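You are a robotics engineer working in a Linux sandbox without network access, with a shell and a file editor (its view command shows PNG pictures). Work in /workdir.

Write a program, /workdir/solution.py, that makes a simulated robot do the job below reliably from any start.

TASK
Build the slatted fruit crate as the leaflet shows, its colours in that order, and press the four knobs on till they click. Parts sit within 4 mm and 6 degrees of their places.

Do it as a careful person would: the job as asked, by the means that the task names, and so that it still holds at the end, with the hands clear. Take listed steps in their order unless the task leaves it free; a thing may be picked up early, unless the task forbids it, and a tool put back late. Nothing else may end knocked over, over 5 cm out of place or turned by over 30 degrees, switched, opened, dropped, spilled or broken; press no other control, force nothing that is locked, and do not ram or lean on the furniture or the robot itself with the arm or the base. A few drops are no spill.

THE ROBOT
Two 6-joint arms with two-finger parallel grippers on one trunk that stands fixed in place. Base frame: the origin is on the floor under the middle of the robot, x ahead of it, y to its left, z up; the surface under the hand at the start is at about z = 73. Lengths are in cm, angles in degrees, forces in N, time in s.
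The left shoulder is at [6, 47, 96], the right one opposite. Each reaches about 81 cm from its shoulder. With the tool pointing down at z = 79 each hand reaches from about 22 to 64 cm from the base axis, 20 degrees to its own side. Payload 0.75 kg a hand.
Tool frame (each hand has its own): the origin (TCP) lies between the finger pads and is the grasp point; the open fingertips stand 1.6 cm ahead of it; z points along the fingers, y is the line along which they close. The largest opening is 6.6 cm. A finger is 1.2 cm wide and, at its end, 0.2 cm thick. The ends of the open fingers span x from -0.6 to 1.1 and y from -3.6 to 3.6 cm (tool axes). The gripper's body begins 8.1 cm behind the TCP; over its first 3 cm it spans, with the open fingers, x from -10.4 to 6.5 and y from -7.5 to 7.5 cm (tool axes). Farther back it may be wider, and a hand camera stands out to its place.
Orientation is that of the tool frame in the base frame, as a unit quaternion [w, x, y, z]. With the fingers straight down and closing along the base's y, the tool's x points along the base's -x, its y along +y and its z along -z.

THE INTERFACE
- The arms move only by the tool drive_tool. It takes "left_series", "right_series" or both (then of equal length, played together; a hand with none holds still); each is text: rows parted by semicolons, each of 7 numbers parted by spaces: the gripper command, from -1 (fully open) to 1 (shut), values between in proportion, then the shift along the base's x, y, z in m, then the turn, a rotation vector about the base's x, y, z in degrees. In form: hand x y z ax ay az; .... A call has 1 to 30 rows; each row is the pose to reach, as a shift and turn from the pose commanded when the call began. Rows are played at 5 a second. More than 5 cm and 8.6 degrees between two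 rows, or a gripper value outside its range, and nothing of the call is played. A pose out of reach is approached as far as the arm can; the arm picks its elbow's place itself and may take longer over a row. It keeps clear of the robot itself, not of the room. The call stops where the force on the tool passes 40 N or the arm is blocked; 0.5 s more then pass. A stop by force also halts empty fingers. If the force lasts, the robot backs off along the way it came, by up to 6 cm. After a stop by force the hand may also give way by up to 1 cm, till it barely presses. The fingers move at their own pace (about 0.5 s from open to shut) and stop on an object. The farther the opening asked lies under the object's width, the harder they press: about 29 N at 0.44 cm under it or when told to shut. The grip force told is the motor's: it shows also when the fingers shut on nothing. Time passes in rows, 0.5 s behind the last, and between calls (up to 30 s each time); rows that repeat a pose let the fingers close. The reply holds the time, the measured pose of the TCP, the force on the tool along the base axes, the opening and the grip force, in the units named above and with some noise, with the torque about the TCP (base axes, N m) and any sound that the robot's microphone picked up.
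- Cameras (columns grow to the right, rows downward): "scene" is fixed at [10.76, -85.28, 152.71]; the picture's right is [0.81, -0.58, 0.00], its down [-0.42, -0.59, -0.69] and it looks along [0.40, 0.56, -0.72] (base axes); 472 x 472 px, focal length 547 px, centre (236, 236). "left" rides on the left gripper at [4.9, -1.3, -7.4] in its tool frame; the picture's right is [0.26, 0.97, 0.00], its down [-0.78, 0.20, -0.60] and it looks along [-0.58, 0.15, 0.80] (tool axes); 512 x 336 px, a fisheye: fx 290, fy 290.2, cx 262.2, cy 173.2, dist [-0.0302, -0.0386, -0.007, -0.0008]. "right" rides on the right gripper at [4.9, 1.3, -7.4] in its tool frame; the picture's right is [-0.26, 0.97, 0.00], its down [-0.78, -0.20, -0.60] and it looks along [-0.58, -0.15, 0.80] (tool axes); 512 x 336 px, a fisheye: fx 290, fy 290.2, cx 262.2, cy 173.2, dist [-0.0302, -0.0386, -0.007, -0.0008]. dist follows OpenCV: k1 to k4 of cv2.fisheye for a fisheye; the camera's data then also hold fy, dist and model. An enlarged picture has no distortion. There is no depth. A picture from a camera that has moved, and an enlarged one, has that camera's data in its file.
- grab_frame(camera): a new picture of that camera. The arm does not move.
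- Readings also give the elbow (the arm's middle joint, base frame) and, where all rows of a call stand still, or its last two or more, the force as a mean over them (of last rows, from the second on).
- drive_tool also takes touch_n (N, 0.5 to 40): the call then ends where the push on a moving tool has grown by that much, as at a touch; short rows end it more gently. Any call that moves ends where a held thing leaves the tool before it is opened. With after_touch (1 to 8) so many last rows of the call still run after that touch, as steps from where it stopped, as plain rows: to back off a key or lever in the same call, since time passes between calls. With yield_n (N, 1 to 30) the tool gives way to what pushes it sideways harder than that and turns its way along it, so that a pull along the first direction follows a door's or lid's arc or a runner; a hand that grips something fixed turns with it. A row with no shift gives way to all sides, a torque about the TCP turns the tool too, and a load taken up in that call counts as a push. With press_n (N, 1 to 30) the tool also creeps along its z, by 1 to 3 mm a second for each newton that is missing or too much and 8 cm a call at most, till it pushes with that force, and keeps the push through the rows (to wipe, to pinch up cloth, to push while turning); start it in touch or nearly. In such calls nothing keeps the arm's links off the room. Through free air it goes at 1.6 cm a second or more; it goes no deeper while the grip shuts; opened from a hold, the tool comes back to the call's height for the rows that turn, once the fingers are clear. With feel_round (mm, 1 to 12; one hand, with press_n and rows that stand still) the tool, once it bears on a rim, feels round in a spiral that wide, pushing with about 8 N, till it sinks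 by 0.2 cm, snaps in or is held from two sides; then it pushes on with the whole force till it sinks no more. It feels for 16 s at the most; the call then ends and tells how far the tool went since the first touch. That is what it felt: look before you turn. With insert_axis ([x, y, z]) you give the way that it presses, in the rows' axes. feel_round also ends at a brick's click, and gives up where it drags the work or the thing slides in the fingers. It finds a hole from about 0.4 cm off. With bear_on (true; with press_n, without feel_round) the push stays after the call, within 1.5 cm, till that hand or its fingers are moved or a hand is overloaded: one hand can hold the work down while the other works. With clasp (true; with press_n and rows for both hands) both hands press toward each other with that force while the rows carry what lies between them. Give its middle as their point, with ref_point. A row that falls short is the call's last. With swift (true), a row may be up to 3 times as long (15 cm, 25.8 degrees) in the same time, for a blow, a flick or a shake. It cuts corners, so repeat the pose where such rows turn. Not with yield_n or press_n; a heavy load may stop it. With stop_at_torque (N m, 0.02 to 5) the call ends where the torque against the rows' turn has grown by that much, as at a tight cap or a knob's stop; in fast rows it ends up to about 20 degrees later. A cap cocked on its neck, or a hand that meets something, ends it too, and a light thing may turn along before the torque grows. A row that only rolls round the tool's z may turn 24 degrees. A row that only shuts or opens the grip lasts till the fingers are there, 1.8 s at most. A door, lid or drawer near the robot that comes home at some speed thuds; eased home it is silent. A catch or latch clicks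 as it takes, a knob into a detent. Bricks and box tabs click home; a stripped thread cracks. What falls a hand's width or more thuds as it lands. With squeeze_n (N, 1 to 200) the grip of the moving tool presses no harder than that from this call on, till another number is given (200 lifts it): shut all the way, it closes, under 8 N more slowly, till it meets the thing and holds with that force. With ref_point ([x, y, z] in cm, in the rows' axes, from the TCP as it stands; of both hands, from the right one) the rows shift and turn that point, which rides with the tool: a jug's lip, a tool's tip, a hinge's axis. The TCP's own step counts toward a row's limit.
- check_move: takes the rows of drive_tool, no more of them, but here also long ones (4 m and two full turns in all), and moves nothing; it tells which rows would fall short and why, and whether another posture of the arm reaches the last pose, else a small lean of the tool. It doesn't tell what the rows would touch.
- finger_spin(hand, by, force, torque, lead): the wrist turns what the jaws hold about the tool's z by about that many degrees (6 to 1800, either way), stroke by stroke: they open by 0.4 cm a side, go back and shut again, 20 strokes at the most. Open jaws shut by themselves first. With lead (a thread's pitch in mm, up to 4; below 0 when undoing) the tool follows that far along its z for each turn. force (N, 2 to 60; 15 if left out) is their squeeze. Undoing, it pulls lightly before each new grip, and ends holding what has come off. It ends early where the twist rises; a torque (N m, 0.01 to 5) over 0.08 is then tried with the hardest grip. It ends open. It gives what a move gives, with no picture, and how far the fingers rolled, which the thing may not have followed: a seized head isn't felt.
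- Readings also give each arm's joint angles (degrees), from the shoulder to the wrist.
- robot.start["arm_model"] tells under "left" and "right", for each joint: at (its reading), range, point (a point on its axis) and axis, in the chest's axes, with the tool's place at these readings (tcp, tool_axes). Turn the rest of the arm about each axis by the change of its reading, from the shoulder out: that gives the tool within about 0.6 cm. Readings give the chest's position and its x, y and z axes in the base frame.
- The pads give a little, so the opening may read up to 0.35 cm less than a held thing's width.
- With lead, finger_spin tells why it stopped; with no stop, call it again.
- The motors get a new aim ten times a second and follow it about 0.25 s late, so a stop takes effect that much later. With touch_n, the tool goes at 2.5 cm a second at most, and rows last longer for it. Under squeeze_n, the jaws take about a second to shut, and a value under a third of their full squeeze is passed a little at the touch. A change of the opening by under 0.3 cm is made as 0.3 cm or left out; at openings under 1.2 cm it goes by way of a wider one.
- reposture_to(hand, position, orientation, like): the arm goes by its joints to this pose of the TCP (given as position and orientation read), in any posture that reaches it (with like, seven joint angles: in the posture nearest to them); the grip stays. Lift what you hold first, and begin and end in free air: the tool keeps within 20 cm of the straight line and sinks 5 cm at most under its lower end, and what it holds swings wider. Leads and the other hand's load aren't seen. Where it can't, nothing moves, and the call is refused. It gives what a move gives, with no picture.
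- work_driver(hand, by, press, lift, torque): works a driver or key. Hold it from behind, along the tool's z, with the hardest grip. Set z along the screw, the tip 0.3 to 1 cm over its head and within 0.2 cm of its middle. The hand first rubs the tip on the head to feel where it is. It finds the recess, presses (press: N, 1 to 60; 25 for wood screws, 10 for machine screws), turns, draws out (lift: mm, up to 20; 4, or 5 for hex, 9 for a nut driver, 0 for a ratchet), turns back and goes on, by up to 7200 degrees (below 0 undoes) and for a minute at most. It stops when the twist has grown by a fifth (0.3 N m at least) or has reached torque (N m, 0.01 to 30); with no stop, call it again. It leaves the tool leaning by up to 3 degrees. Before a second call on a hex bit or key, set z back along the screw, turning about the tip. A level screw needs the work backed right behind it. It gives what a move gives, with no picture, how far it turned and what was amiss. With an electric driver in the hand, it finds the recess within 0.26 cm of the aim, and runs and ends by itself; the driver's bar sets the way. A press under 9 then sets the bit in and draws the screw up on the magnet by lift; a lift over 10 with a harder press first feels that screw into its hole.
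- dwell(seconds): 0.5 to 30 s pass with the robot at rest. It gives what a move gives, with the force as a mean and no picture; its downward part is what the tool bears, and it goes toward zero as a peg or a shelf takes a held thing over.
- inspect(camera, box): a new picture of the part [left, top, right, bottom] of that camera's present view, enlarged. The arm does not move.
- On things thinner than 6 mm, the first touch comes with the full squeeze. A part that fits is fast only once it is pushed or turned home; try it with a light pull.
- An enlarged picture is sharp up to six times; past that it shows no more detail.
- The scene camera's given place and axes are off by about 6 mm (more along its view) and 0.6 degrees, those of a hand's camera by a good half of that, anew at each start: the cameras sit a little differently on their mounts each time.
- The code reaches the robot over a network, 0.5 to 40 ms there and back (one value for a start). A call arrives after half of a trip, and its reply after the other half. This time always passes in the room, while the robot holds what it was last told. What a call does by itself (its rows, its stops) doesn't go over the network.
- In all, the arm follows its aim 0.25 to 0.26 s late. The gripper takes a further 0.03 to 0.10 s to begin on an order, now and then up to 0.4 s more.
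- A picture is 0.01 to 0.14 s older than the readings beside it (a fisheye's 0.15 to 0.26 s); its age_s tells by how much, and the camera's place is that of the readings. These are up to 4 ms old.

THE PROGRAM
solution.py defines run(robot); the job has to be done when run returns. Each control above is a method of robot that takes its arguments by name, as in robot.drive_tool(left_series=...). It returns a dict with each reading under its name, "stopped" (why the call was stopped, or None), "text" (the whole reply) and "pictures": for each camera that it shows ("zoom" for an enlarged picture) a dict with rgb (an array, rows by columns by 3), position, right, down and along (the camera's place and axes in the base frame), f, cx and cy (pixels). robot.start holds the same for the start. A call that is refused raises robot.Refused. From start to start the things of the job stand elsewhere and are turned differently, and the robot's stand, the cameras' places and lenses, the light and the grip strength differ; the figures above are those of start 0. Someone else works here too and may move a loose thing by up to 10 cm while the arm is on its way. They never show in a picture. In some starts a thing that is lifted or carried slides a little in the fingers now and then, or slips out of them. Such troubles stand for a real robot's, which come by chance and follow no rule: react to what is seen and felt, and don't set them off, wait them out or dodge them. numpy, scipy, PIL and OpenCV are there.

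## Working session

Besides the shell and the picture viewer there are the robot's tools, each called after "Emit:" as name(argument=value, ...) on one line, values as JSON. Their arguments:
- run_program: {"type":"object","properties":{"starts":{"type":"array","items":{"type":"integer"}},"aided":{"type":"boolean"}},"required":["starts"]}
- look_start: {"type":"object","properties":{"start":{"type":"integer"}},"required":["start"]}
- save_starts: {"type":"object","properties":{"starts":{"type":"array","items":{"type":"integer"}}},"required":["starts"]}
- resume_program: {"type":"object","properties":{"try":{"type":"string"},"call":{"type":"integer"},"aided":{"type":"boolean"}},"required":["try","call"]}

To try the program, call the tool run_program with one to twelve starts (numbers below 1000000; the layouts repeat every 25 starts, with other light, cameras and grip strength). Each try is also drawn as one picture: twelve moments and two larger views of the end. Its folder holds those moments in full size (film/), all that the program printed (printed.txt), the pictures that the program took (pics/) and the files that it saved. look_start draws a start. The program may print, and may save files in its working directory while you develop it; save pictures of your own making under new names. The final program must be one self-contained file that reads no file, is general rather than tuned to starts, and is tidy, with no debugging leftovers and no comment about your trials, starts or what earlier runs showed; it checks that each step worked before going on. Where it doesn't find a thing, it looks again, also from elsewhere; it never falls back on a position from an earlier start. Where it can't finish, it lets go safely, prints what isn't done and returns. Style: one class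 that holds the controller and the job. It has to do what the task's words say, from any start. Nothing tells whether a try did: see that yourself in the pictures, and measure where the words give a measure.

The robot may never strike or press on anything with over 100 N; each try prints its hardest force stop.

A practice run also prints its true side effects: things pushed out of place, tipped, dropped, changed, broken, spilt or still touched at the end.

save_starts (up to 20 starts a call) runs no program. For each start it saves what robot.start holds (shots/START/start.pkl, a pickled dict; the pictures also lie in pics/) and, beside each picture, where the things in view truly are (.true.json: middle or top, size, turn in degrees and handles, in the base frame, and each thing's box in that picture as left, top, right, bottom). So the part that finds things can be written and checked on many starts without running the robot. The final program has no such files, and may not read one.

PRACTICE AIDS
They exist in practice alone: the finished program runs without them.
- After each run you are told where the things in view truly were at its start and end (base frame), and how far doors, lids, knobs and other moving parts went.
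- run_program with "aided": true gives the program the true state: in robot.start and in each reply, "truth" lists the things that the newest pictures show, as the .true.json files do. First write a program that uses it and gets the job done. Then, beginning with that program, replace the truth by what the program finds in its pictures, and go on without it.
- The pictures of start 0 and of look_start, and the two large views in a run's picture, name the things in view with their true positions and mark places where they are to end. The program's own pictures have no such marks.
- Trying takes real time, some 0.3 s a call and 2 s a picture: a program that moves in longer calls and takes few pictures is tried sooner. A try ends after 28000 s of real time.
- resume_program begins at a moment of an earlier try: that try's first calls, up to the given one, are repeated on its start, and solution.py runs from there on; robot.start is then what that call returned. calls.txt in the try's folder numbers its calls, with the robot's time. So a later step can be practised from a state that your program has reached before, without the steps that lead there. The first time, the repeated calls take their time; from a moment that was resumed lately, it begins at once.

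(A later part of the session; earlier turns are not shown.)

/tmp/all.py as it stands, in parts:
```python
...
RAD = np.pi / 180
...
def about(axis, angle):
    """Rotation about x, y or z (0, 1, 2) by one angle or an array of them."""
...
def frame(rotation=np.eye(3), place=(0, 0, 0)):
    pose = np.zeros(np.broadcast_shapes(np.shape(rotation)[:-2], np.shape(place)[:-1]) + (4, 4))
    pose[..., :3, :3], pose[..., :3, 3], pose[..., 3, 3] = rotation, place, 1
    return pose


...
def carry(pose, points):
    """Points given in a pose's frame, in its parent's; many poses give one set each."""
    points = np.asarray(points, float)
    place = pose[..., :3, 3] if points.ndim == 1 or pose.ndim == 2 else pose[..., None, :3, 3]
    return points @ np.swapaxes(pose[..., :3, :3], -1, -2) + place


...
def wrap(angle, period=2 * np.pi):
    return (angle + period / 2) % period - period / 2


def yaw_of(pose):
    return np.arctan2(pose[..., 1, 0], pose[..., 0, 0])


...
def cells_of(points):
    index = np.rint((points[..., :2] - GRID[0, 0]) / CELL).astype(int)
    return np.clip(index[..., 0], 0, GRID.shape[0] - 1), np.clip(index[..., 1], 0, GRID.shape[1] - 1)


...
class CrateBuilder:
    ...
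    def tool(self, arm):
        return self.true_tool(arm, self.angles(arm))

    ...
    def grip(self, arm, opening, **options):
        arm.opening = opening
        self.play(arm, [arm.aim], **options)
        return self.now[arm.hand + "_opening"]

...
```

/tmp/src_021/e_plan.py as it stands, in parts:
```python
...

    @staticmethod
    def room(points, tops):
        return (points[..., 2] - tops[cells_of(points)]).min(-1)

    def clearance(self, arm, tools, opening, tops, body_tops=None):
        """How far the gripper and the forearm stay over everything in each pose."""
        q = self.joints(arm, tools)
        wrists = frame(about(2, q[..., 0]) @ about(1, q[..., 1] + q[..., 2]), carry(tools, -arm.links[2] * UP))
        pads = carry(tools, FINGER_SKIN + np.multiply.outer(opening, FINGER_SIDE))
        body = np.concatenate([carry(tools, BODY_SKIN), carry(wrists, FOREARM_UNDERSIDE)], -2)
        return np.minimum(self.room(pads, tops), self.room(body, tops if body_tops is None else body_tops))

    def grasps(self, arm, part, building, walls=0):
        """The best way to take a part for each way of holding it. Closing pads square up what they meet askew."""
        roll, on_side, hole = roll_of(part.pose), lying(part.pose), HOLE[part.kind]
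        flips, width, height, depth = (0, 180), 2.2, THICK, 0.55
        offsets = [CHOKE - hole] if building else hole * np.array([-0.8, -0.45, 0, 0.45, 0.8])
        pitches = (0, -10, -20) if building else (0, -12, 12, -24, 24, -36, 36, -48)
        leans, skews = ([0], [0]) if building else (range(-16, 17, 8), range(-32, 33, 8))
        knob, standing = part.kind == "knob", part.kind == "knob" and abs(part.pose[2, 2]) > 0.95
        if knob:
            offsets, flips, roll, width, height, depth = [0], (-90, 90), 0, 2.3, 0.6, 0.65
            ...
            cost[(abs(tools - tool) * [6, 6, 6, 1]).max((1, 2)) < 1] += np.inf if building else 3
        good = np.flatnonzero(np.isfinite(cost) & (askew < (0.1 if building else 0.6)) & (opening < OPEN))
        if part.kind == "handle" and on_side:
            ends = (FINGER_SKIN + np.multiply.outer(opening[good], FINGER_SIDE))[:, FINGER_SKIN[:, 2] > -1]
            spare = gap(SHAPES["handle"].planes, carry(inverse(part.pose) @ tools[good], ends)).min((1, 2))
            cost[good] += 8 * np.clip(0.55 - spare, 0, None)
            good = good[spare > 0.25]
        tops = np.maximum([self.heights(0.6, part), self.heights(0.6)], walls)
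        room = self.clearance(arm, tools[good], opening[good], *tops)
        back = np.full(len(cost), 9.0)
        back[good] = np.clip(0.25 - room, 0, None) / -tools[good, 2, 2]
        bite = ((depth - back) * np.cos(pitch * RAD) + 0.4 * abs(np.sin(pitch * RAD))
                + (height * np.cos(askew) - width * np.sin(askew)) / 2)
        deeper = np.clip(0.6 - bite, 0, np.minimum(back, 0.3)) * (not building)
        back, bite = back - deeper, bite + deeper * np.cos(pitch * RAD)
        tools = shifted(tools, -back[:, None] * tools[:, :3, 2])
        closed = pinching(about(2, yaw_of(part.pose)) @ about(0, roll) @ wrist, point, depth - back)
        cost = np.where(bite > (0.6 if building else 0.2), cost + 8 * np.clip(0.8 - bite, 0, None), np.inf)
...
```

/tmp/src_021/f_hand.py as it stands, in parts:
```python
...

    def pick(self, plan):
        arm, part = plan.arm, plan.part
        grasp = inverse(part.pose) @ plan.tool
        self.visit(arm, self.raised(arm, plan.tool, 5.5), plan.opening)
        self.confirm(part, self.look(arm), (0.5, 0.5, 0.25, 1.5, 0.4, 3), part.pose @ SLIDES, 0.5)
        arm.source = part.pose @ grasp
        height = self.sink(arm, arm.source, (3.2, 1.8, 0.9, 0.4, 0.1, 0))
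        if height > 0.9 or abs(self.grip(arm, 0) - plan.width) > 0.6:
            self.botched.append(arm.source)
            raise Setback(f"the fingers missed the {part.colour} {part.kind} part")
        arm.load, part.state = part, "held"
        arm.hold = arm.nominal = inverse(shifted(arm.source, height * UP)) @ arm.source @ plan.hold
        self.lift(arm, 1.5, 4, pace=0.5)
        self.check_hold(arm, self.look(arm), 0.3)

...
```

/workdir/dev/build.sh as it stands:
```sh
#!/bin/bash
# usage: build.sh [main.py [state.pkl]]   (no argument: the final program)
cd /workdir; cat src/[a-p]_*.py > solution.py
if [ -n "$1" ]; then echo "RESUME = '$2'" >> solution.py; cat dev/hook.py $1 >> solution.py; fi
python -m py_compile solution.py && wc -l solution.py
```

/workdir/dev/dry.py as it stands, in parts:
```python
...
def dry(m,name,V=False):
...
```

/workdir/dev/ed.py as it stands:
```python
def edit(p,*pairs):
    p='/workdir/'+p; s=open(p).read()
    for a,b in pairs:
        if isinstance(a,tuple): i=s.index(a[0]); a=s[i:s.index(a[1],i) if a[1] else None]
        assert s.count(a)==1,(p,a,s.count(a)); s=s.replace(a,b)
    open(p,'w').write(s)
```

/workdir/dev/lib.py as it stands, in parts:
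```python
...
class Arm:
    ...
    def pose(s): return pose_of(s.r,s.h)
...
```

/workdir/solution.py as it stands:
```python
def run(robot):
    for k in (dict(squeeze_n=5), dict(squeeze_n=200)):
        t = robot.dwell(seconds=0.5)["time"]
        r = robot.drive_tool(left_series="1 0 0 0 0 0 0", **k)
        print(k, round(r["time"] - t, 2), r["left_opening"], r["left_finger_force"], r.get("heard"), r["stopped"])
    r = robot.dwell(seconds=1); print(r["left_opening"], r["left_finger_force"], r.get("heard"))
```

```bash
cd /workdir && cat dev/hook.py dev/m1.py dev/dry.py dev/st.py dev/ed.py; ls runs | tail -20
```

```text
# ---- dev instrumentation (never part of the final program)
import pickle, time, traceback, os
np.set_printoptions(precision=2, suppress=True, linewidth=200)
LOG = open('log.txt', 'w'); FITS = []; CALLS = [0]
def log(*w): print(*w, file=LOG, flush=True)
class Counting:
    def __init__(s, r): s.r = r; s.start = r.start; s.Refused = r.Refused
    def __getattr__(s, n):
        f = getattr(s.r, n)
        def g(**k):
            CALLS[0] += 1; r = f(**k)
            if n == 'drive_tool' or n == 'dwell':
                ex = {a: b for a, b in r.items() if a not in s.start and a not in ('pictures', 'truth', 'text') and b and 'joints allow' not in a and 'mean' not in a}
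                if ex: log('   !reply', ex)
            return r
        return g
def state(m): return pickle.dumps({k: v for k, v in m.__dict__.items() if k not in ('robot', 'now')})
def wrap_method(name, before=None, after=None):
    f = getattr(CrateBuilder, name)
    def g(m, *a, **k):
        if before: before(m, *a, **k)
        r = f(m, *a, **k)
        if after: after(m, r, *a, **k)
        return r
    setattr(CrateBuilder, name, g)
_fit = CrateBuilder.fit
def fit(m, part, views, pose, doubt, reaches, *a):
    r = _fit(m, part, views, pose, doubt, reaches, *a)
    if len(views) <= 2:
        d = step_of(inverse(pose) @ r[0]) / [1, 1, 1, RAD, RAD, RAD]
        things = [Record(**{k: v for k, v in t.__dict__.items()}) for t in m.things()]
        me = [i for i, t in enumerate(m.things()) if t is part]
        FITS.append(dict(things=things, me=me[0] if me else None, kind=part.kind, colour=part.colour, views=views, pose=pose, doubt=doubt, reaches=reaches, out=r, balance=m.balance))
        log(f'   fit#{len(FITS)-1} {part.kind} {part.state} q {r[1]:.2f} n {r[2]} d', d)
    return r
CrateBuilder.fit = fit
def T(m): return f"[{CALLS[0]} t{m.now['time']:.0f}]"
def b_pick(m, pl):
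    t = pl.tool; log(T(m), 'pick', pl.arm.hand, pl.part.kind, pl.part.colour, pl.part.pose[:3, 3], 'roll %.0f z' % (roll_of(pl.part.pose) / RAD), t[:3, 2], 'off %.1f cost %.1f' % (inverse(pl.hold)[0, 3], pl.cost))
wrap_method('pick', b_pick)
wrap_method('put', lambda m, arm, goal, *a: log(T(m), 'put', goal[:3, 3], goal[:3, 2]))
wrap_method('pull', lambda m, p: log(T(m), 'pull', p.path[0][:2, 3], p.path[-1][:2, 3], '%.0f %.0f' % (yaw_of(p.path[0]) / RAD, yaw_of(p.path[-1]) / RAD), p.grip[:3, 3], p.grip[:3, 2]))
wrap_method('thread', lambda m, arm, seat: log(T(m), 'thread', seat[:3, 3]))
wrap_method('press', lambda m, p, end, force: log(T(m), 'press', p.kind, end, force), lambda m, r, *a: log('   pressed %.2f' % r, m.clicked))
wrap_method('sink', None, lambda m, r, *a, **k: log('   sink -> %.2f' % r))
wrap_method('settle', lambda m, p, stuck: log(T(m), 'settle', p.kind, p.colour, 'stuck' if stuck else ''))
wrap_method('check_seat', None, lambda m, r, *a: log('   seat', r))
wrap_method('engage', None, lambda m, r, *a: log('   engaged', r))
wrap_method('recover', lambda m: log(T(m), 'recover'))
wrap_method('drag', lambda m, p: log(T(m), 'drag', p.arm.hand, p.part.pose[:3, 3], p.tools[[0, -1], :3, 3].ravel()))
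wrap_method('study', None, lambda m, r, k, *a: log(T(m), 'study', k.pose[:3, 3], k.pose[:3, 2], r))
STUDIES = []
wrap_method('orient', None, lambda m, r, k, views: (STUDIES.append((CALLS[0], k.pose.copy(), views, m.balance)), log('   oriented with', len(views))))
_init = Setback.__init__
def s_init(s, w): _init(s, w); log('[%d] SETBACK' % CALLS[0], w, '<'.join(f.name for f in traceback.extract_stack()[::-1] if f.name not in ('g', 's_init'))[:70])
Setback.__init__ = s_init
wrap_method('grip', None, lambda m, r, arm, o, **k: log('   grip', round(o, 1), r, m.now[arm.hand + '_finger_force']))
def a_lead(m, r, arm, poses, *a, **k):
    g = np.reshape(poses, (-1, 4, 4))[-1]; t = m.tool(arm)
    log('     lead z %.2f err' % g[2, 3], t[:3, 3] - g[:3, 3], turn_of(t[:3, :3] @ g[:3, :3].T) / RAD, 'F', np.array(m.now[arm.hand + '_ft_force']))
wrap_method('lead', None, a_lead)
wrap_method('miss', None, lambda m, r, *a: log('   miss', r.ravel()))
def a_survey(m, r, *a):
    log(T(m), 'survey', len(m.parts), 'mat', m.mat[:2, 3], 'crate', m.crate.pose[:2, 3], 'minq %.2f' % min(getattr(p, 'quality', 1) for p in m.parts), 'built', sum(p.state == 'built' for p in m.parts))
wrap_method('survey', None, a_survey)
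def a_tour(m, views, *a): pickle.dump((m.__dict__ | dict(robot=None, now=None), views), open('views%d.pkl' % CALLS[0], 'wb'))
wrap_method('tour', None, a_tour)
def checkpoint(m, *a): open('state%d.pkl' % CALLS[0], 'wb').write(state(m))
wrap_method('complete', checkpoint); wrap_method('place_crate', checkpoint); wrap_method('recover', checkpoint)
def run(robot):
    robot = Counting(robot); t0 = time.time()
    if RESUME:
        m = CrateBuilder.__new__(CrateBuilder); m.__dict__ = pickle.load(open(RESUME, 'rb')); m.robot, m.now = robot, robot.start
        m.arms = (m.right, m.left); m.calibrated = m.crate is not None
        CALLS[0] = int(RESUME.split('state')[-1][:-4]); robot.start = {**robot.start, 'pictures': robot.grab_frame(camera='scene')['pictures']}
    else: m = CrateBuilder(robot)
    try: main(m)
    except Exception as e:
        log(' < '.join(f'{f.name}:{f.lineno}' for f in traceback.extract_tb(e.__traceback__)[::-1] if f.name != 'g'), repr(e)); print('FAILED', T(m), repr(e))
    print('built', sum(p.state == 'built' for p in m.parts), T(m), 'real %.0f' % (time.time() - t0))
    open('last.pkl', 'wb').write(state(m)); pickle.dump(FITS, open('fits.pkl', 'wb')); pickle.dump(STUDIES, open('studies.pkl', 'wb'))
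def main(m):
    m.build()
# kinematic dry run of the planner on the first map of a start's latest run
exec(open('/workdir/dev/st.py').read())
def desc(m,pl):
    t=pl.tool; h=inverse(pl.hold); tg=pl.goal@h
    return '%s %s/%s from %s roll %3.0f tilt %2.0f off %4.1f -> %s roll %3.0f tilt %2.0f cost %.1f effort %.1f'%(pl.arm.hand[0],pl.part.kind,pl.part.colour,pl.part.pose[:2,3].round(),roll_of(pl.part.pose)/RAD,np.degrees(np.arccos(-t[2,2])),h[0,3],pl.goal[:2,3].round(),roll_of(pl.goal)/RAD,np.degrees(np.arccos(np.clip(-tg[2,2],-1,1))),pl.cost,pl.effort)
def dry(m,name,V=False):
    t0=time.time(); moves=[]; print('start',name,'views',[len(m.plan_views(p)[1]) for p in m.parts if p.kind=='knob'])
    def move(pl):
        moves.append(pl)
        if V or pl.effort>6 or pl.cost>12: print('  move',[f.name for f in traceback.extract_stack()][-2],m.progress(),desc(m,pl))
        pl.part.pose=pl.rest
    def pull(p):
        g,p=p.grip,p.path; m.set_pose(m.crate,p[-1])
        if V: print('  pull',p[0][:2,3],p[-1][:2,3],'after',len(moves))
    def pick(pl):
        if V or pl.cost>4: print('  build',desc(m,pl))
        m.cur=pl.part
    def thread(arm,seat): m.cur.state,m.cur.seat,m.cur.pose='built',seat,m.crate.pose@seat
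    def drag(pl):
        p=pl.part; ends=carry(p.pose,spine_of(p.kind)[::10]); k=length(ends-pl.tools[0,:3,3]).argmin(); a=ends[k]+(pl.tools[-1]-pl.tools[0])[:3,3]
        d=unit(ends[1-k]-a); c=a+d*HOLE[p.kind]; print('  drag',pl.arm.hand,p.colour,ends[k][:2],a[:2])
        p.pose=frame(about(2,np.arctan2(d[1],d[0]))@about(0,roll_of(p.pose)),[*c[:2],m.ground(carry(frame(about(2,np.arctan2(d[1],d[0])),c),spine_of(p.kind))).max()+.7])
    m.move,m.pull,m.pick,m.thread,m.drag,m.settle=move,pull,pick,thread,drag,lambda *a:None
    try:
        m.place_crate()
        for step in STEPS:
            if m.free_seats(step): 
                if m.plan_pull([]): print('  WOULD PULL at',m.progress())
                m.make_room(step); m.complete(step)
    except Setback as e: print('  SETBACK',e)
    print('  built',m.progress(),'moves',len(moves),'time %.0f'%(time.time()-t0),flush=True)
import traceback
if __name__=='__main__':
    for s in [a for a in sys.argv[1:] if a!='-v']: dry(st(s) if '/' in s else first(latest(s)),s,'-v' in sys.argv)
exec(open('/workdir/dev/top.py').read().split("if __name__")[0])
import re,os
def st(p):
    m=CrateBuilder.__new__(CrateBuilder); m.__dict__=pickle.load(open('/workdir/runs/'+p,'rb')); m.arms=(m.right,m.left); m.calibrated=m.crate is not None; return m
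def first(run):
    n=sorted(int(re.findall(r'\d+',f)[-1]) for f in glob.glob(f'/workdir/runs/{run}/state*.pkl'))
    return next(m for m in (st(f'{run}/state{k}.pkl') for k in n) if m.crate)
def latest(s): return sorted(os.path.basename(p) for p in glob.glob(f'/workdir/runs/0*_start{s}') if os.path.exists(p+'/state0.pkl'))[-1]
def edit(p,*pairs):
    p='/workdir/'+p; s=open(p).read()
    for a,b in pairs:
        if isinstance(a,tuple): i=s.index(a[0]); a=s[i:s.index(a[1],i) if a[1] else None]
        assert s.count(a)==1,(p,a,s.count(a)); s=s.replace(a,b)
    open(p,'w').write(s)
019_start11
019_start12
019_start15
019_start19
019_start20
019_start21
020_start21
021_start22
021_start23
021_start24
021_start25
021_start27
021_start28
021_start29
021_start31
021_start32
021_start33
021_start34
021_start35
022_start23
```

```bash
cd /workdir && python - <<'EOF'
exec(open('dev/ed.py').read())
edit('src/e_plan.py',
("""    def grasps(self, arm, part, building, walls=0):
""", '''    @staticmethod
    def swept(part, pivots, swings, tops):
        """How much more of a part than now lies in the way of other things as it swings about each pivot."""
        cases, which = np.unique(np.c_[pivots, swings], axis=0, return_inverse=True)
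        turns = frame(about(2, np.outer(np.linspace(0, 1, 5), cases[:, 3])), cases[:, :3]) @ frame(place=-cases[:, :3])
        shares = (tops[cells_of(carry(turns @ part.pose, SHAPES[part.kind].cloud))] > part.pose[2, 3]).mean(-1)
        return (shares.max(0) - shares[0])[which]

    def grasps(self, arm, part, building, walls=0):
'''),
("""        room = self.clearance(arm, tools[good], opening[good], *tops)
""", """        cost += 40 * self.swept(part, point, skew * RAD, tops[0])
        room = self.clearance(arm, tools[good], opening[good], *tops)
"""))
edit('src/f_hand.py',
("""    def pick(self, plan):
""", '''    def take_hold(self, arm):
        """Shuts the fingers gently, so that they fling nothing about, and then hard; tells their opening."""
        self.grip(arm, 0, squeeze_n=5)
        return self.grip(arm, 0, squeeze_n=200)

    def pick(self, plan):
'''),
("abs(self.grip(arm, 0) - plan.width) > 0.6", "abs(self.take_hold(arm) - plan.width) > 0.6"))
EOF
dev/build.sh && sed -n 1,30p dev/top.py | head -40; export OMP_NUM_THREADS=1; timeout 200 python dev/dry.py 021_start23/state370.pkl -v 2>&1 | head -50
```

```text
1725 solution.py
exec(open('/workdir/dev/off.py').read())
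COL=dict(wood=(200,160,90),blue=(60,60,220),yellow=(240,220,0),pink=(230,60,160),teal=(0,150,130),red=(230,0,0))
def topmap(m,k=5,title=''):
    im=np.full((int(78*k),int(134*k),3),40,np.uint8)
    P=lambda p: np.int32(np.stack([(52-np.asarray(p)[...,1])*k,(92-np.asarray(p)[...,0])*k],-1))
    t=cv2.resize(np.uint8(m.table[::-1,::-1]),(im.shape[1],im.shape[0]),interpolation=cv2.INTER_NEAREST); im[t>0]=(110,140,170)
    cv2.fillConvexPoly(im,cv2.convexHull(P(carry(m.mat,block(*(np.array([-1,1])*h for h in MAT_HALF),[0])))),(235,235,235))
    im[cv2.resize(m.floor[::-1,::-1],(im.shape[1],im.shape[0]))>75]=(90,40,40)
    for p in [m.crate]+m.parts: cv2.fillConvexPoly(im,cv2.convexHull(P(carry(p.pose,SHAPES[p.kind].corners))),COL[p.colour])
    for a in (m.left,m.right):
        for r in (50,57): cv2.circle(im,tuple(P(a.shoulder)),r*k,(0,0,0),1)
    cv2.putText(im,title,(5,20),0,.7,(255,255,255),2)
    return im
if __name__=='__main__':
    ims=[]
    for s in sys.argv[1:]:
        d,views,st=pickle.load(open(f'/tmp/map{s}.pkl','rb')); m=CrateBuilder.__new__(CrateBuilder); m.__dict__=d
        ims.append(topmap(m,title=s))
    cv2.imwrite('/tmp/m.png',np.vstack([np.hstack(ims[i:i+2]) for i in range(0,len(ims),2)])[...,::-1])
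start 021_start23/state370.pkl views [3, 3, 3, 3]
  move fetch 2 l long/blue from [61.  8.] roll   0 tilt 36 off  9.1 -> [ 52. -10.] roll   0 tilt 36 cost 1.9 effort 2.3
  build r long/blue from [ 52. -10.] roll   0 tilt  0 off -6.5 -> [ 46. -21.] roll   0 tilt  0 cost 0.9 effort 0.7
  move fetch 3 l long/blue from [44.  7.] roll   0 tilt 36 off  8.7 -> [ 52. -10.] roll   0 tilt 36 cost 4.0 effort 4.5
  build r long/blue from [ 52. -10.] roll   0 tilt  0 off -6.5 -> [ 32. -21.] roll   0 tilt  0 cost 0.9 effort 0.7
  build r short/wood from [ 55. -30.] roll   0 tilt  0 off  3.5 -> [ 39. -31.] roll   0 tilt  0 cost 0.4 effort 0.3
  build r short/wood from [ 40. -64.] roll  -2 tilt  0 off -3.5 -> [ 39. -12.] roll  -0 tilt  0 cost 0.4 effort 0.4
  build r long/yellow from [40.  5.] roll  -0 tilt  0 off -6.5 -> [ 46. -21.] roll   0 tilt  0 cost 0.6 effort 0.6
  move fetch 7 l long/yellow from [50. 17.] roll   0 tilt  0 off  0.4 -> [42.  4.] roll   0 tilt  0 cost -1.5 effort 0.0
  build r long/yellow from [42.  4.] roll   0 tilt  0 off -6.5 -> [ 32. -21.] roll   0 tilt  0 cost 0.6 effort 0.6
  build r short/wood from [ 39. -47.] roll  -0 tilt  0 off -3.5 -> [ 39. -12.] roll   0 tilt  0 cost 0.5 effort 0.5
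  build r short/wood from [ 39. -53.] roll  -0 tilt  0 off -3.5 -> [ 39. -31.] roll  -0 tilt  0 cost 0.7 effort 0.6
  move fetch 10 l long/pink from [55.  8.] roll  -0 tilt 24 off  4.6 -> [42.  4.] roll   0 tilt 24 cost -0.7 effort 0.8
  build r long/pink from [42.  4.] roll   0 tilt  0 off -6.5 -> [ 46. -21.] roll   0 tilt  0 cost 0.6 effort 0.6
  move fetch 11 l long/pink from [27. 11.] roll -37 tilt  8 off  4.0 -> [42.  4.] roll   0 tilt  0 cost 2.1 effort 3.6
  build r long/pink from [42.  4.] roll   0 tilt  0 off -6.5 -> [ 32. -21.] roll   0 tilt  0 cost 0.6 effort 0.6
  build r handle/teal from [ 57. -47.] roll   0 tilt  0 off -3.5 -> [ 39. -12.] roll   0 tilt  0 cost 0.4 effort 0.3
  build r handle/teal from [ 56. -59.] roll   5 tilt  0 off -3.4 -> [ 39. -31.] roll  -0 tilt  5 cost 0.6 effort 0.6
  build r knob/red from [35. -3.] roll   0 tilt  0 off  0.0 -> [ 32. -12.] roll   0 tilt  0 cost 0.0 effort 0.0
  build r knob/red from [ 35. -58.] roll   0 tilt  0 off  0.0 -> [ 32. -31.] roll  -0 tilt  0 cost 0.0 effort 0.0
  move fetch 16 r knob/red from [ 51. -55.] roll  91 tilt 30 off  0.0 -> [ 54. -52.] roll   0 tilt 61 cost -1.0 effort 0.4
  build r knob/red from [ 54. -52.] roll   0 tilt  0 off  0.0 -> [ 46. -12.] roll  -0 tilt  0 cost 0.0 effort 0.0
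  move fetch 17 r knob/red from [ 37. -69.] roll  91 tilt 17 off -0.0 -> [ 37. -68.] roll  20 tilt 56 cost 0.4 effort 1.8
  build r knob/red from [ 37. -68.] roll   0 tilt  0 off -0.0 -> [ 46. -31.] roll  -0 tilt  0 cost 0.3 effort 0.0
  built 18 moves 7 time 15
```

```bash
cd /workdir && python - <<'EOF'
exec(open('dev/ed.py').read())
edit('dev/dry.py',("cost %.1f effort %.1f'%(","cost %.1f effort %.1f skew %.0f'%("),("pl.cost,pl.effort)","pl.cost,pl.effort,wrap(yaw_of(pl.tool@pl.hold)-yaw_of(pl.part.pose))/RAD)"))
EOF
cat dev/off.py | head -10; export OMP_NUM_THREADS=1
(timeout 560 python dev/dry.py 0 1 2 3 4 5 6 7 8 9 10 11 12 > /tmp/dryA.txt 2>&1 &) ; timeout 560 python dev/dry.py 13 14 15 16 17 18 19 20 21 22 23 24 021_start23/state370.pkl > /tmp/dryB.txt 2>&1; sleep 5; cat /tmp/dryA.txt /tmp/dryB.txt | cut -c1-190
```

```text
import sys,pickle,types,time,glob
exec(compile(''.join(open(f).read() for f in sorted(glob.glob('/workdir/src/[a-p]_*.py'))),'/tmp/all.py','exec'))
open('/tmp/all.py','w').write(''.join(open(f).read() for f in sorted(glob.glob('/workdir/src/[a-p]_*.py'))))
np.set_printoptions(precision=2,suppress=True,linewidth=200)
def load(s):
    st,out=pickle.load(open(f'/workdir/runs/009_start{s}/survey.pkl','rb'))
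    m=CrateBuilder(types.SimpleNamespace(start=st)); arms=dict(left=m.left,right=m.right)
    views=[m.new_view(o['pic'],arms.get(o['cam'])) for o in out[:-1]]
    return m,views,st
def draw(m,view,things,z=2,poses=None):
start 0 views [3, 3, 3, 3]
  move place_crate 0 r knob/red from [ 26. -12.] roll 111 tilt  0 off  0.0 -> [ 38. -66.] roll  88 tilt 23 cost 20.4 effort 0.0 skew 0
  built 18 moves 9 time 13
start 1 views [3, 3, 3, 3]
  built 18 moves 10 time 19
start 2 views [3, 3, 3, 3]
  built 18 moves 9 time 15
start 3 views [3, 3, 3, 3]
  drag right wood [ 65.21 -18.08] [ 58.63 -20.48]
  built 18 moves 8 time 13
start 4 views [3, 3, 3, 3]
  drag right wood [ 69.76 -20.58] [ 66.26 -14.52]
  built 18 moves 15 time 23
start 5 views [3, 3, 3, 3]
  move place_crate 0 r knob/red from [ 31. -11.] roll  88 tilt  0 off  0.0 -> [ 37. -64.] roll  88 tilt  0 cost 21.2 effort 0.0 skew 0
  built 18 moves 16 time 27
start 6 views [3, 3, 3, 3]
  built 18 moves 9 time 18
start 7 views [3, 3, 3, 3]
  move fetch 3 l long/blue from [66.  6.] roll   0 tilt 37 off  8.6 -> [49. -0.] roll   0 tilt 36 cost 7.3 effort 7.3 skew 24
  move fetch 9 r short/wood from [ 70. -36.] roll  -1 tilt 20 off  0.1 -> [ 61. -34.] roll   0 tilt 12 cost 4.8 effort 6.8 skew -8
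  built 18 moves 8 time 16
start 8 views [3, 3, 3, 3]
  built 18 moves 16 time 26
start 9 views [3, 3, 3, 3]
  built 18 moves 11 time 16
start 10 views [3, 3, 3, 3]
  built 18 moves 6 time 13
start 11 views [3, 3, 3, 3]
  move fetch 13 r handle/teal from [ 69. -54.] roll  97 tilt 14 off -6.8 -> [ 44. -47.] roll  97 tilt 14 cost 19.3 effort 1.9 skew -0
  built 18 moves 12 time 17
start 12 views [3, 3, 3, 3]
  drag left blue [67.51 16.7 ] [60.93 19.1 ]
  move fetch 3 l long/blue from [63.  9.] roll   0 tilt 48 off -8.7 -> [60. -5.] roll   0 tilt 48 cost 17.0 effort 1.8 skew 0
  built 18 moves 8 time 14
start 13 views [3, 3, 3, 3]
  built 18 moves 7 time 15
start 14 views [3, 3, 3, 3]
  move fetch 9 r short/wood from [ 68. -15.] roll  -0 tilt 37 off -6.2 -> [48. -6.] roll   0 tilt 36 cost 5.7 effort 7.1 skew -24
  built 18 moves 15 time 24
start 15 views [3, 3, 2, 3]
  drag left blue [70.37 21.91] [63.79 24.31]
  move fetch 3 l long/blue from [66. 15.] roll  -1 tilt 48 off -8.7 -> [ 56. -10.] roll   0 tilt 48 cost 16.3 effort 2.3 skew 0
  built 18 moves 16 time 19
start 16 views [3, 3, 3, 3]
  built 18 moves 8 time 19
start 17 views [3, 3, 3, 3]
  built 18 moves 10 time 20
start 18 views [3, 3, 3, 3]
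  built 18 moves 4 time 8
start 19 views [3, 3, 3, 3]
  move fetch 17 l knob/red from [24. 11.] roll  91 tilt 30 off  0.0 -> [ 28. -16.] roll  88 tilt 33 cost 18.1 effort 0.4 skew 0
  built 18 moves 10 time 20
start 20 views [3, 3, 3, 3]
  move place_crate 0 r knob/red from [31. -8.] roll 180 tilt 50 off -0.0 -> [ 44. -50.] roll  88 tilt 42 cost 20.8 effort 0.8 skew 120
  built 18 moves 12 time 17
start 21 views [3, 3, 3, 3]
  move fetch 3 l long/blue from [57. 12.] roll   0 tilt 24 off  8.0 -> [49. -4.] roll   0 tilt 24 cost 13.8 effort 1.1 skew -0
  built 18 moves 8 time 20
start 22 views [3, 3, 3, 3]
  move place_crate 0 r knob/red from [ 28. -31.] roll  91 tilt 30 off  0.0 -> [ 37. -71.] roll  88 tilt 33 cost 20.2 effort 0.8 skew 0
  move place_crate 0 r knob/red from [ 27. -17.] roll  91 tilt 15 off -0.0 -> [ 43. -59.] roll  88 tilt 18 cost 19.6 effort 0.2 skew 0
  built 18 moves 11 time 17
start 23 views [3, 3, 3, 2]
  move place_crate 0 r knob/red from [ 28. -18.] roll  91 tilt 15 off  0.0 -> [ 37. -70.] roll  88 tilt 18 cost 20.8 effort 0.4 skew 0
  move make_room 0 r knob/red from [ 67. -15.] roll 112 tilt 42 off -0.0 -> [ 50. -54.] roll 105 tilt 49 cost 24.4 effort 1.4 skew 0
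  built 18 moves 12 time 23
start 24 views [3, 3, 3, 3]
  built 18 moves 4 time 11
start 021_start23/state370.pkl views [3, 3, 3, 3]
  built 18 moves 7 time 16
```

```bash
cd /workdir && export OMP_NUM_THREADS=1; timeout 200 python dev/dry.py 021_start23/state370.pkl -v 2>&1 | head -5; timeout 200 python dev/dry.py 23 -v 2>&1 | grep move | cut -c1-170; grep -v "^  " runs/021_start23/log.txt | sed -n 1,60p | cut -c1-150 | grep -n "pick left" ; ls runs/021_start23/*.pkl; dev/build.sh dev/m1.py
```

```text
start 021_start23/state370.pkl views [3, 3, 3, 3]
  move fetch 2 l long/blue from [61.  8.] roll   0 tilt 36 off  9.1 -> [ 52. -10.] roll   0 tilt 36 cost 1.9 effort 2.3 skew 8
  build r long/blue from [ 52. -10.] roll   0 tilt  0 off -6.5 -> [ 46. -21.] roll   0 tilt  0 cost 0.9 effort 0.7 skew 0
  move fetch 3 l long/blue from [44.  7.] roll   0 tilt 36 off  8.7 -> [ 52. -10.] roll   0 tilt 36 cost 4.0 effort 4.5 skew 0
  build r long/blue from [ 52. -10.] roll   0 tilt  0 off -6.5 -> [ 32. -21.] roll   0 tilt  0 cost 0.9 effort 0.7 skew 0
  move place_crate 0 r short/wood from [ 38. -36.] roll  -0 tilt  0 off -2.6 -> [ 38. -36.] roll   0 tilt  0 cost 4.0 effort 0.3 skew -0
  move place_crate 0 r short/wood from [ 37. -19.] roll   0 tilt  0 off  0.4 -> [ 40. -64.] roll   0 tilt  0 cost 4.8 effort 0.0 skew -0
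  move place_crate 0 r knob/red from [ 28. -18.] roll  91 tilt 15 off  0.0 -> [ 37. -70.] roll  88 tilt 18 cost 20.8 effort 0.4 skew 0
  move make_room 0 r knob/red from [ 67. -15.] roll 112 tilt 42 off -0.0 -> [ 50. -54.] roll 105 tilt 49 cost 24.4 effort 1.4 skew 0
  move make_room 2 r short/wood from [ 38. -36.] roll   0 tilt  0 off  0.4 -> [ 55. -29.] roll   0 tilt  0 cost 3.3 effort 0.2 skew 0
  move fetch 2 l long/blue from [61.  8.] roll   0 tilt 36 off  8.4 -> [52. -8.] roll   0 tilt 36 cost 2.2 effort 2.3 skew 8
  move fetch 3 l long/blue from [44.  7.] roll   0 tilt 36 off  8.7 -> [52. -8.] roll   0 tilt 36 cost 4.5 effort 4.5 skew 0
  move fetch 7 l long/yellow from [50. 17.] roll   0 tilt  0 off -0.4 -> [42.  4.] roll   0 tilt  0 cost -1.5 effort 0.0 skew 0
  move fetch 10 l long/pink from [55.  8.] roll  -0 tilt 24 off  4.6 -> [42.  4.] roll   0 tilt 24 cost -0.7 effort 0.8 skew 0
  move fetch 11 l long/pink from [27. 11.] roll -37 tilt  8 off  4.0 -> [40.  4.] roll   0 tilt  0 cost 2.1 effort 3.6 skew -0
  move fetch 16 r knob/red from [ 37. -70.] roll  88 tilt 30 off  0.0 -> [ 36. -68.] roll   0 tilt 58 cost -1.1 effort 0.4 skew 0
  move fetch 17 r knob/red from [ 50. -54.] roll 105 tilt 42 off  0.0 -> [ 50. -52.] roll  10 tilt 53 cost -1.1 effort 0.6 skew 0
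  built 18 moves 12 time 25
26:[370 t415] pick left long blue [60.78  7.77 74.59] roll 0 z [ 0.09 -0.58 -0.81] off 9.1 cost 1.9
31:[436 t485] pick left long blue [43.93  7.41 74.6 ] roll 0 z [-0.3  -0.5  -0.81] off 9.1 cost 3.8
52:[720 t805] pick left long yellow [49.93 16.95 74.66] roll 0 z [ 0.  0. -1.] off -0.4 cost -1.8
runs/021_start23/fits.pkl
runs/021_start23/last.pkl
runs/021_start23/state0.pkl
runs/021_start23/state1020.pkl
runs/021_start23/state1152.pkl
runs/021_start23/state1285.pkl
runs/021_start23/state135.pkl
runs/021_start23/state1408.pkl
runs/021_start23/state1540.pkl
runs/021_start23/state1672.pkl
runs/021_start23/state1804.pkl
runs/021_start23/state1936.pkl
runs/021_start23/state2068.pkl
runs/021_start23/state269.pkl
runs/021_start23/state370.pkl
runs/021_start23/state501.pkl
runs/021_start23/state550.pkl
runs/021_start23/state641.pkl
runs/021_start23/state680.pkl
runs/021_start23/state784.pkl
runs/021_start23/state859.pkl
runs/021_start23/state922.pkl
runs/021_start23/studies.pkl
runs/021_start23/views1106.pkl
runs/021_start23/views1238.pkl
runs/021_start23/views1371.pkl
runs/021_start23/views1494.pkl
runs/021_start23/views1626.pkl
runs/021_start23/views1758.pkl
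runs/021_start23/views1890.pkl
runs/021_start23/views2022.pkl
runs/021_start23/views604.pkl
runs/021_start23/views88.pkl
runs/021_start23/views974.pkl
1810 solution.py
```

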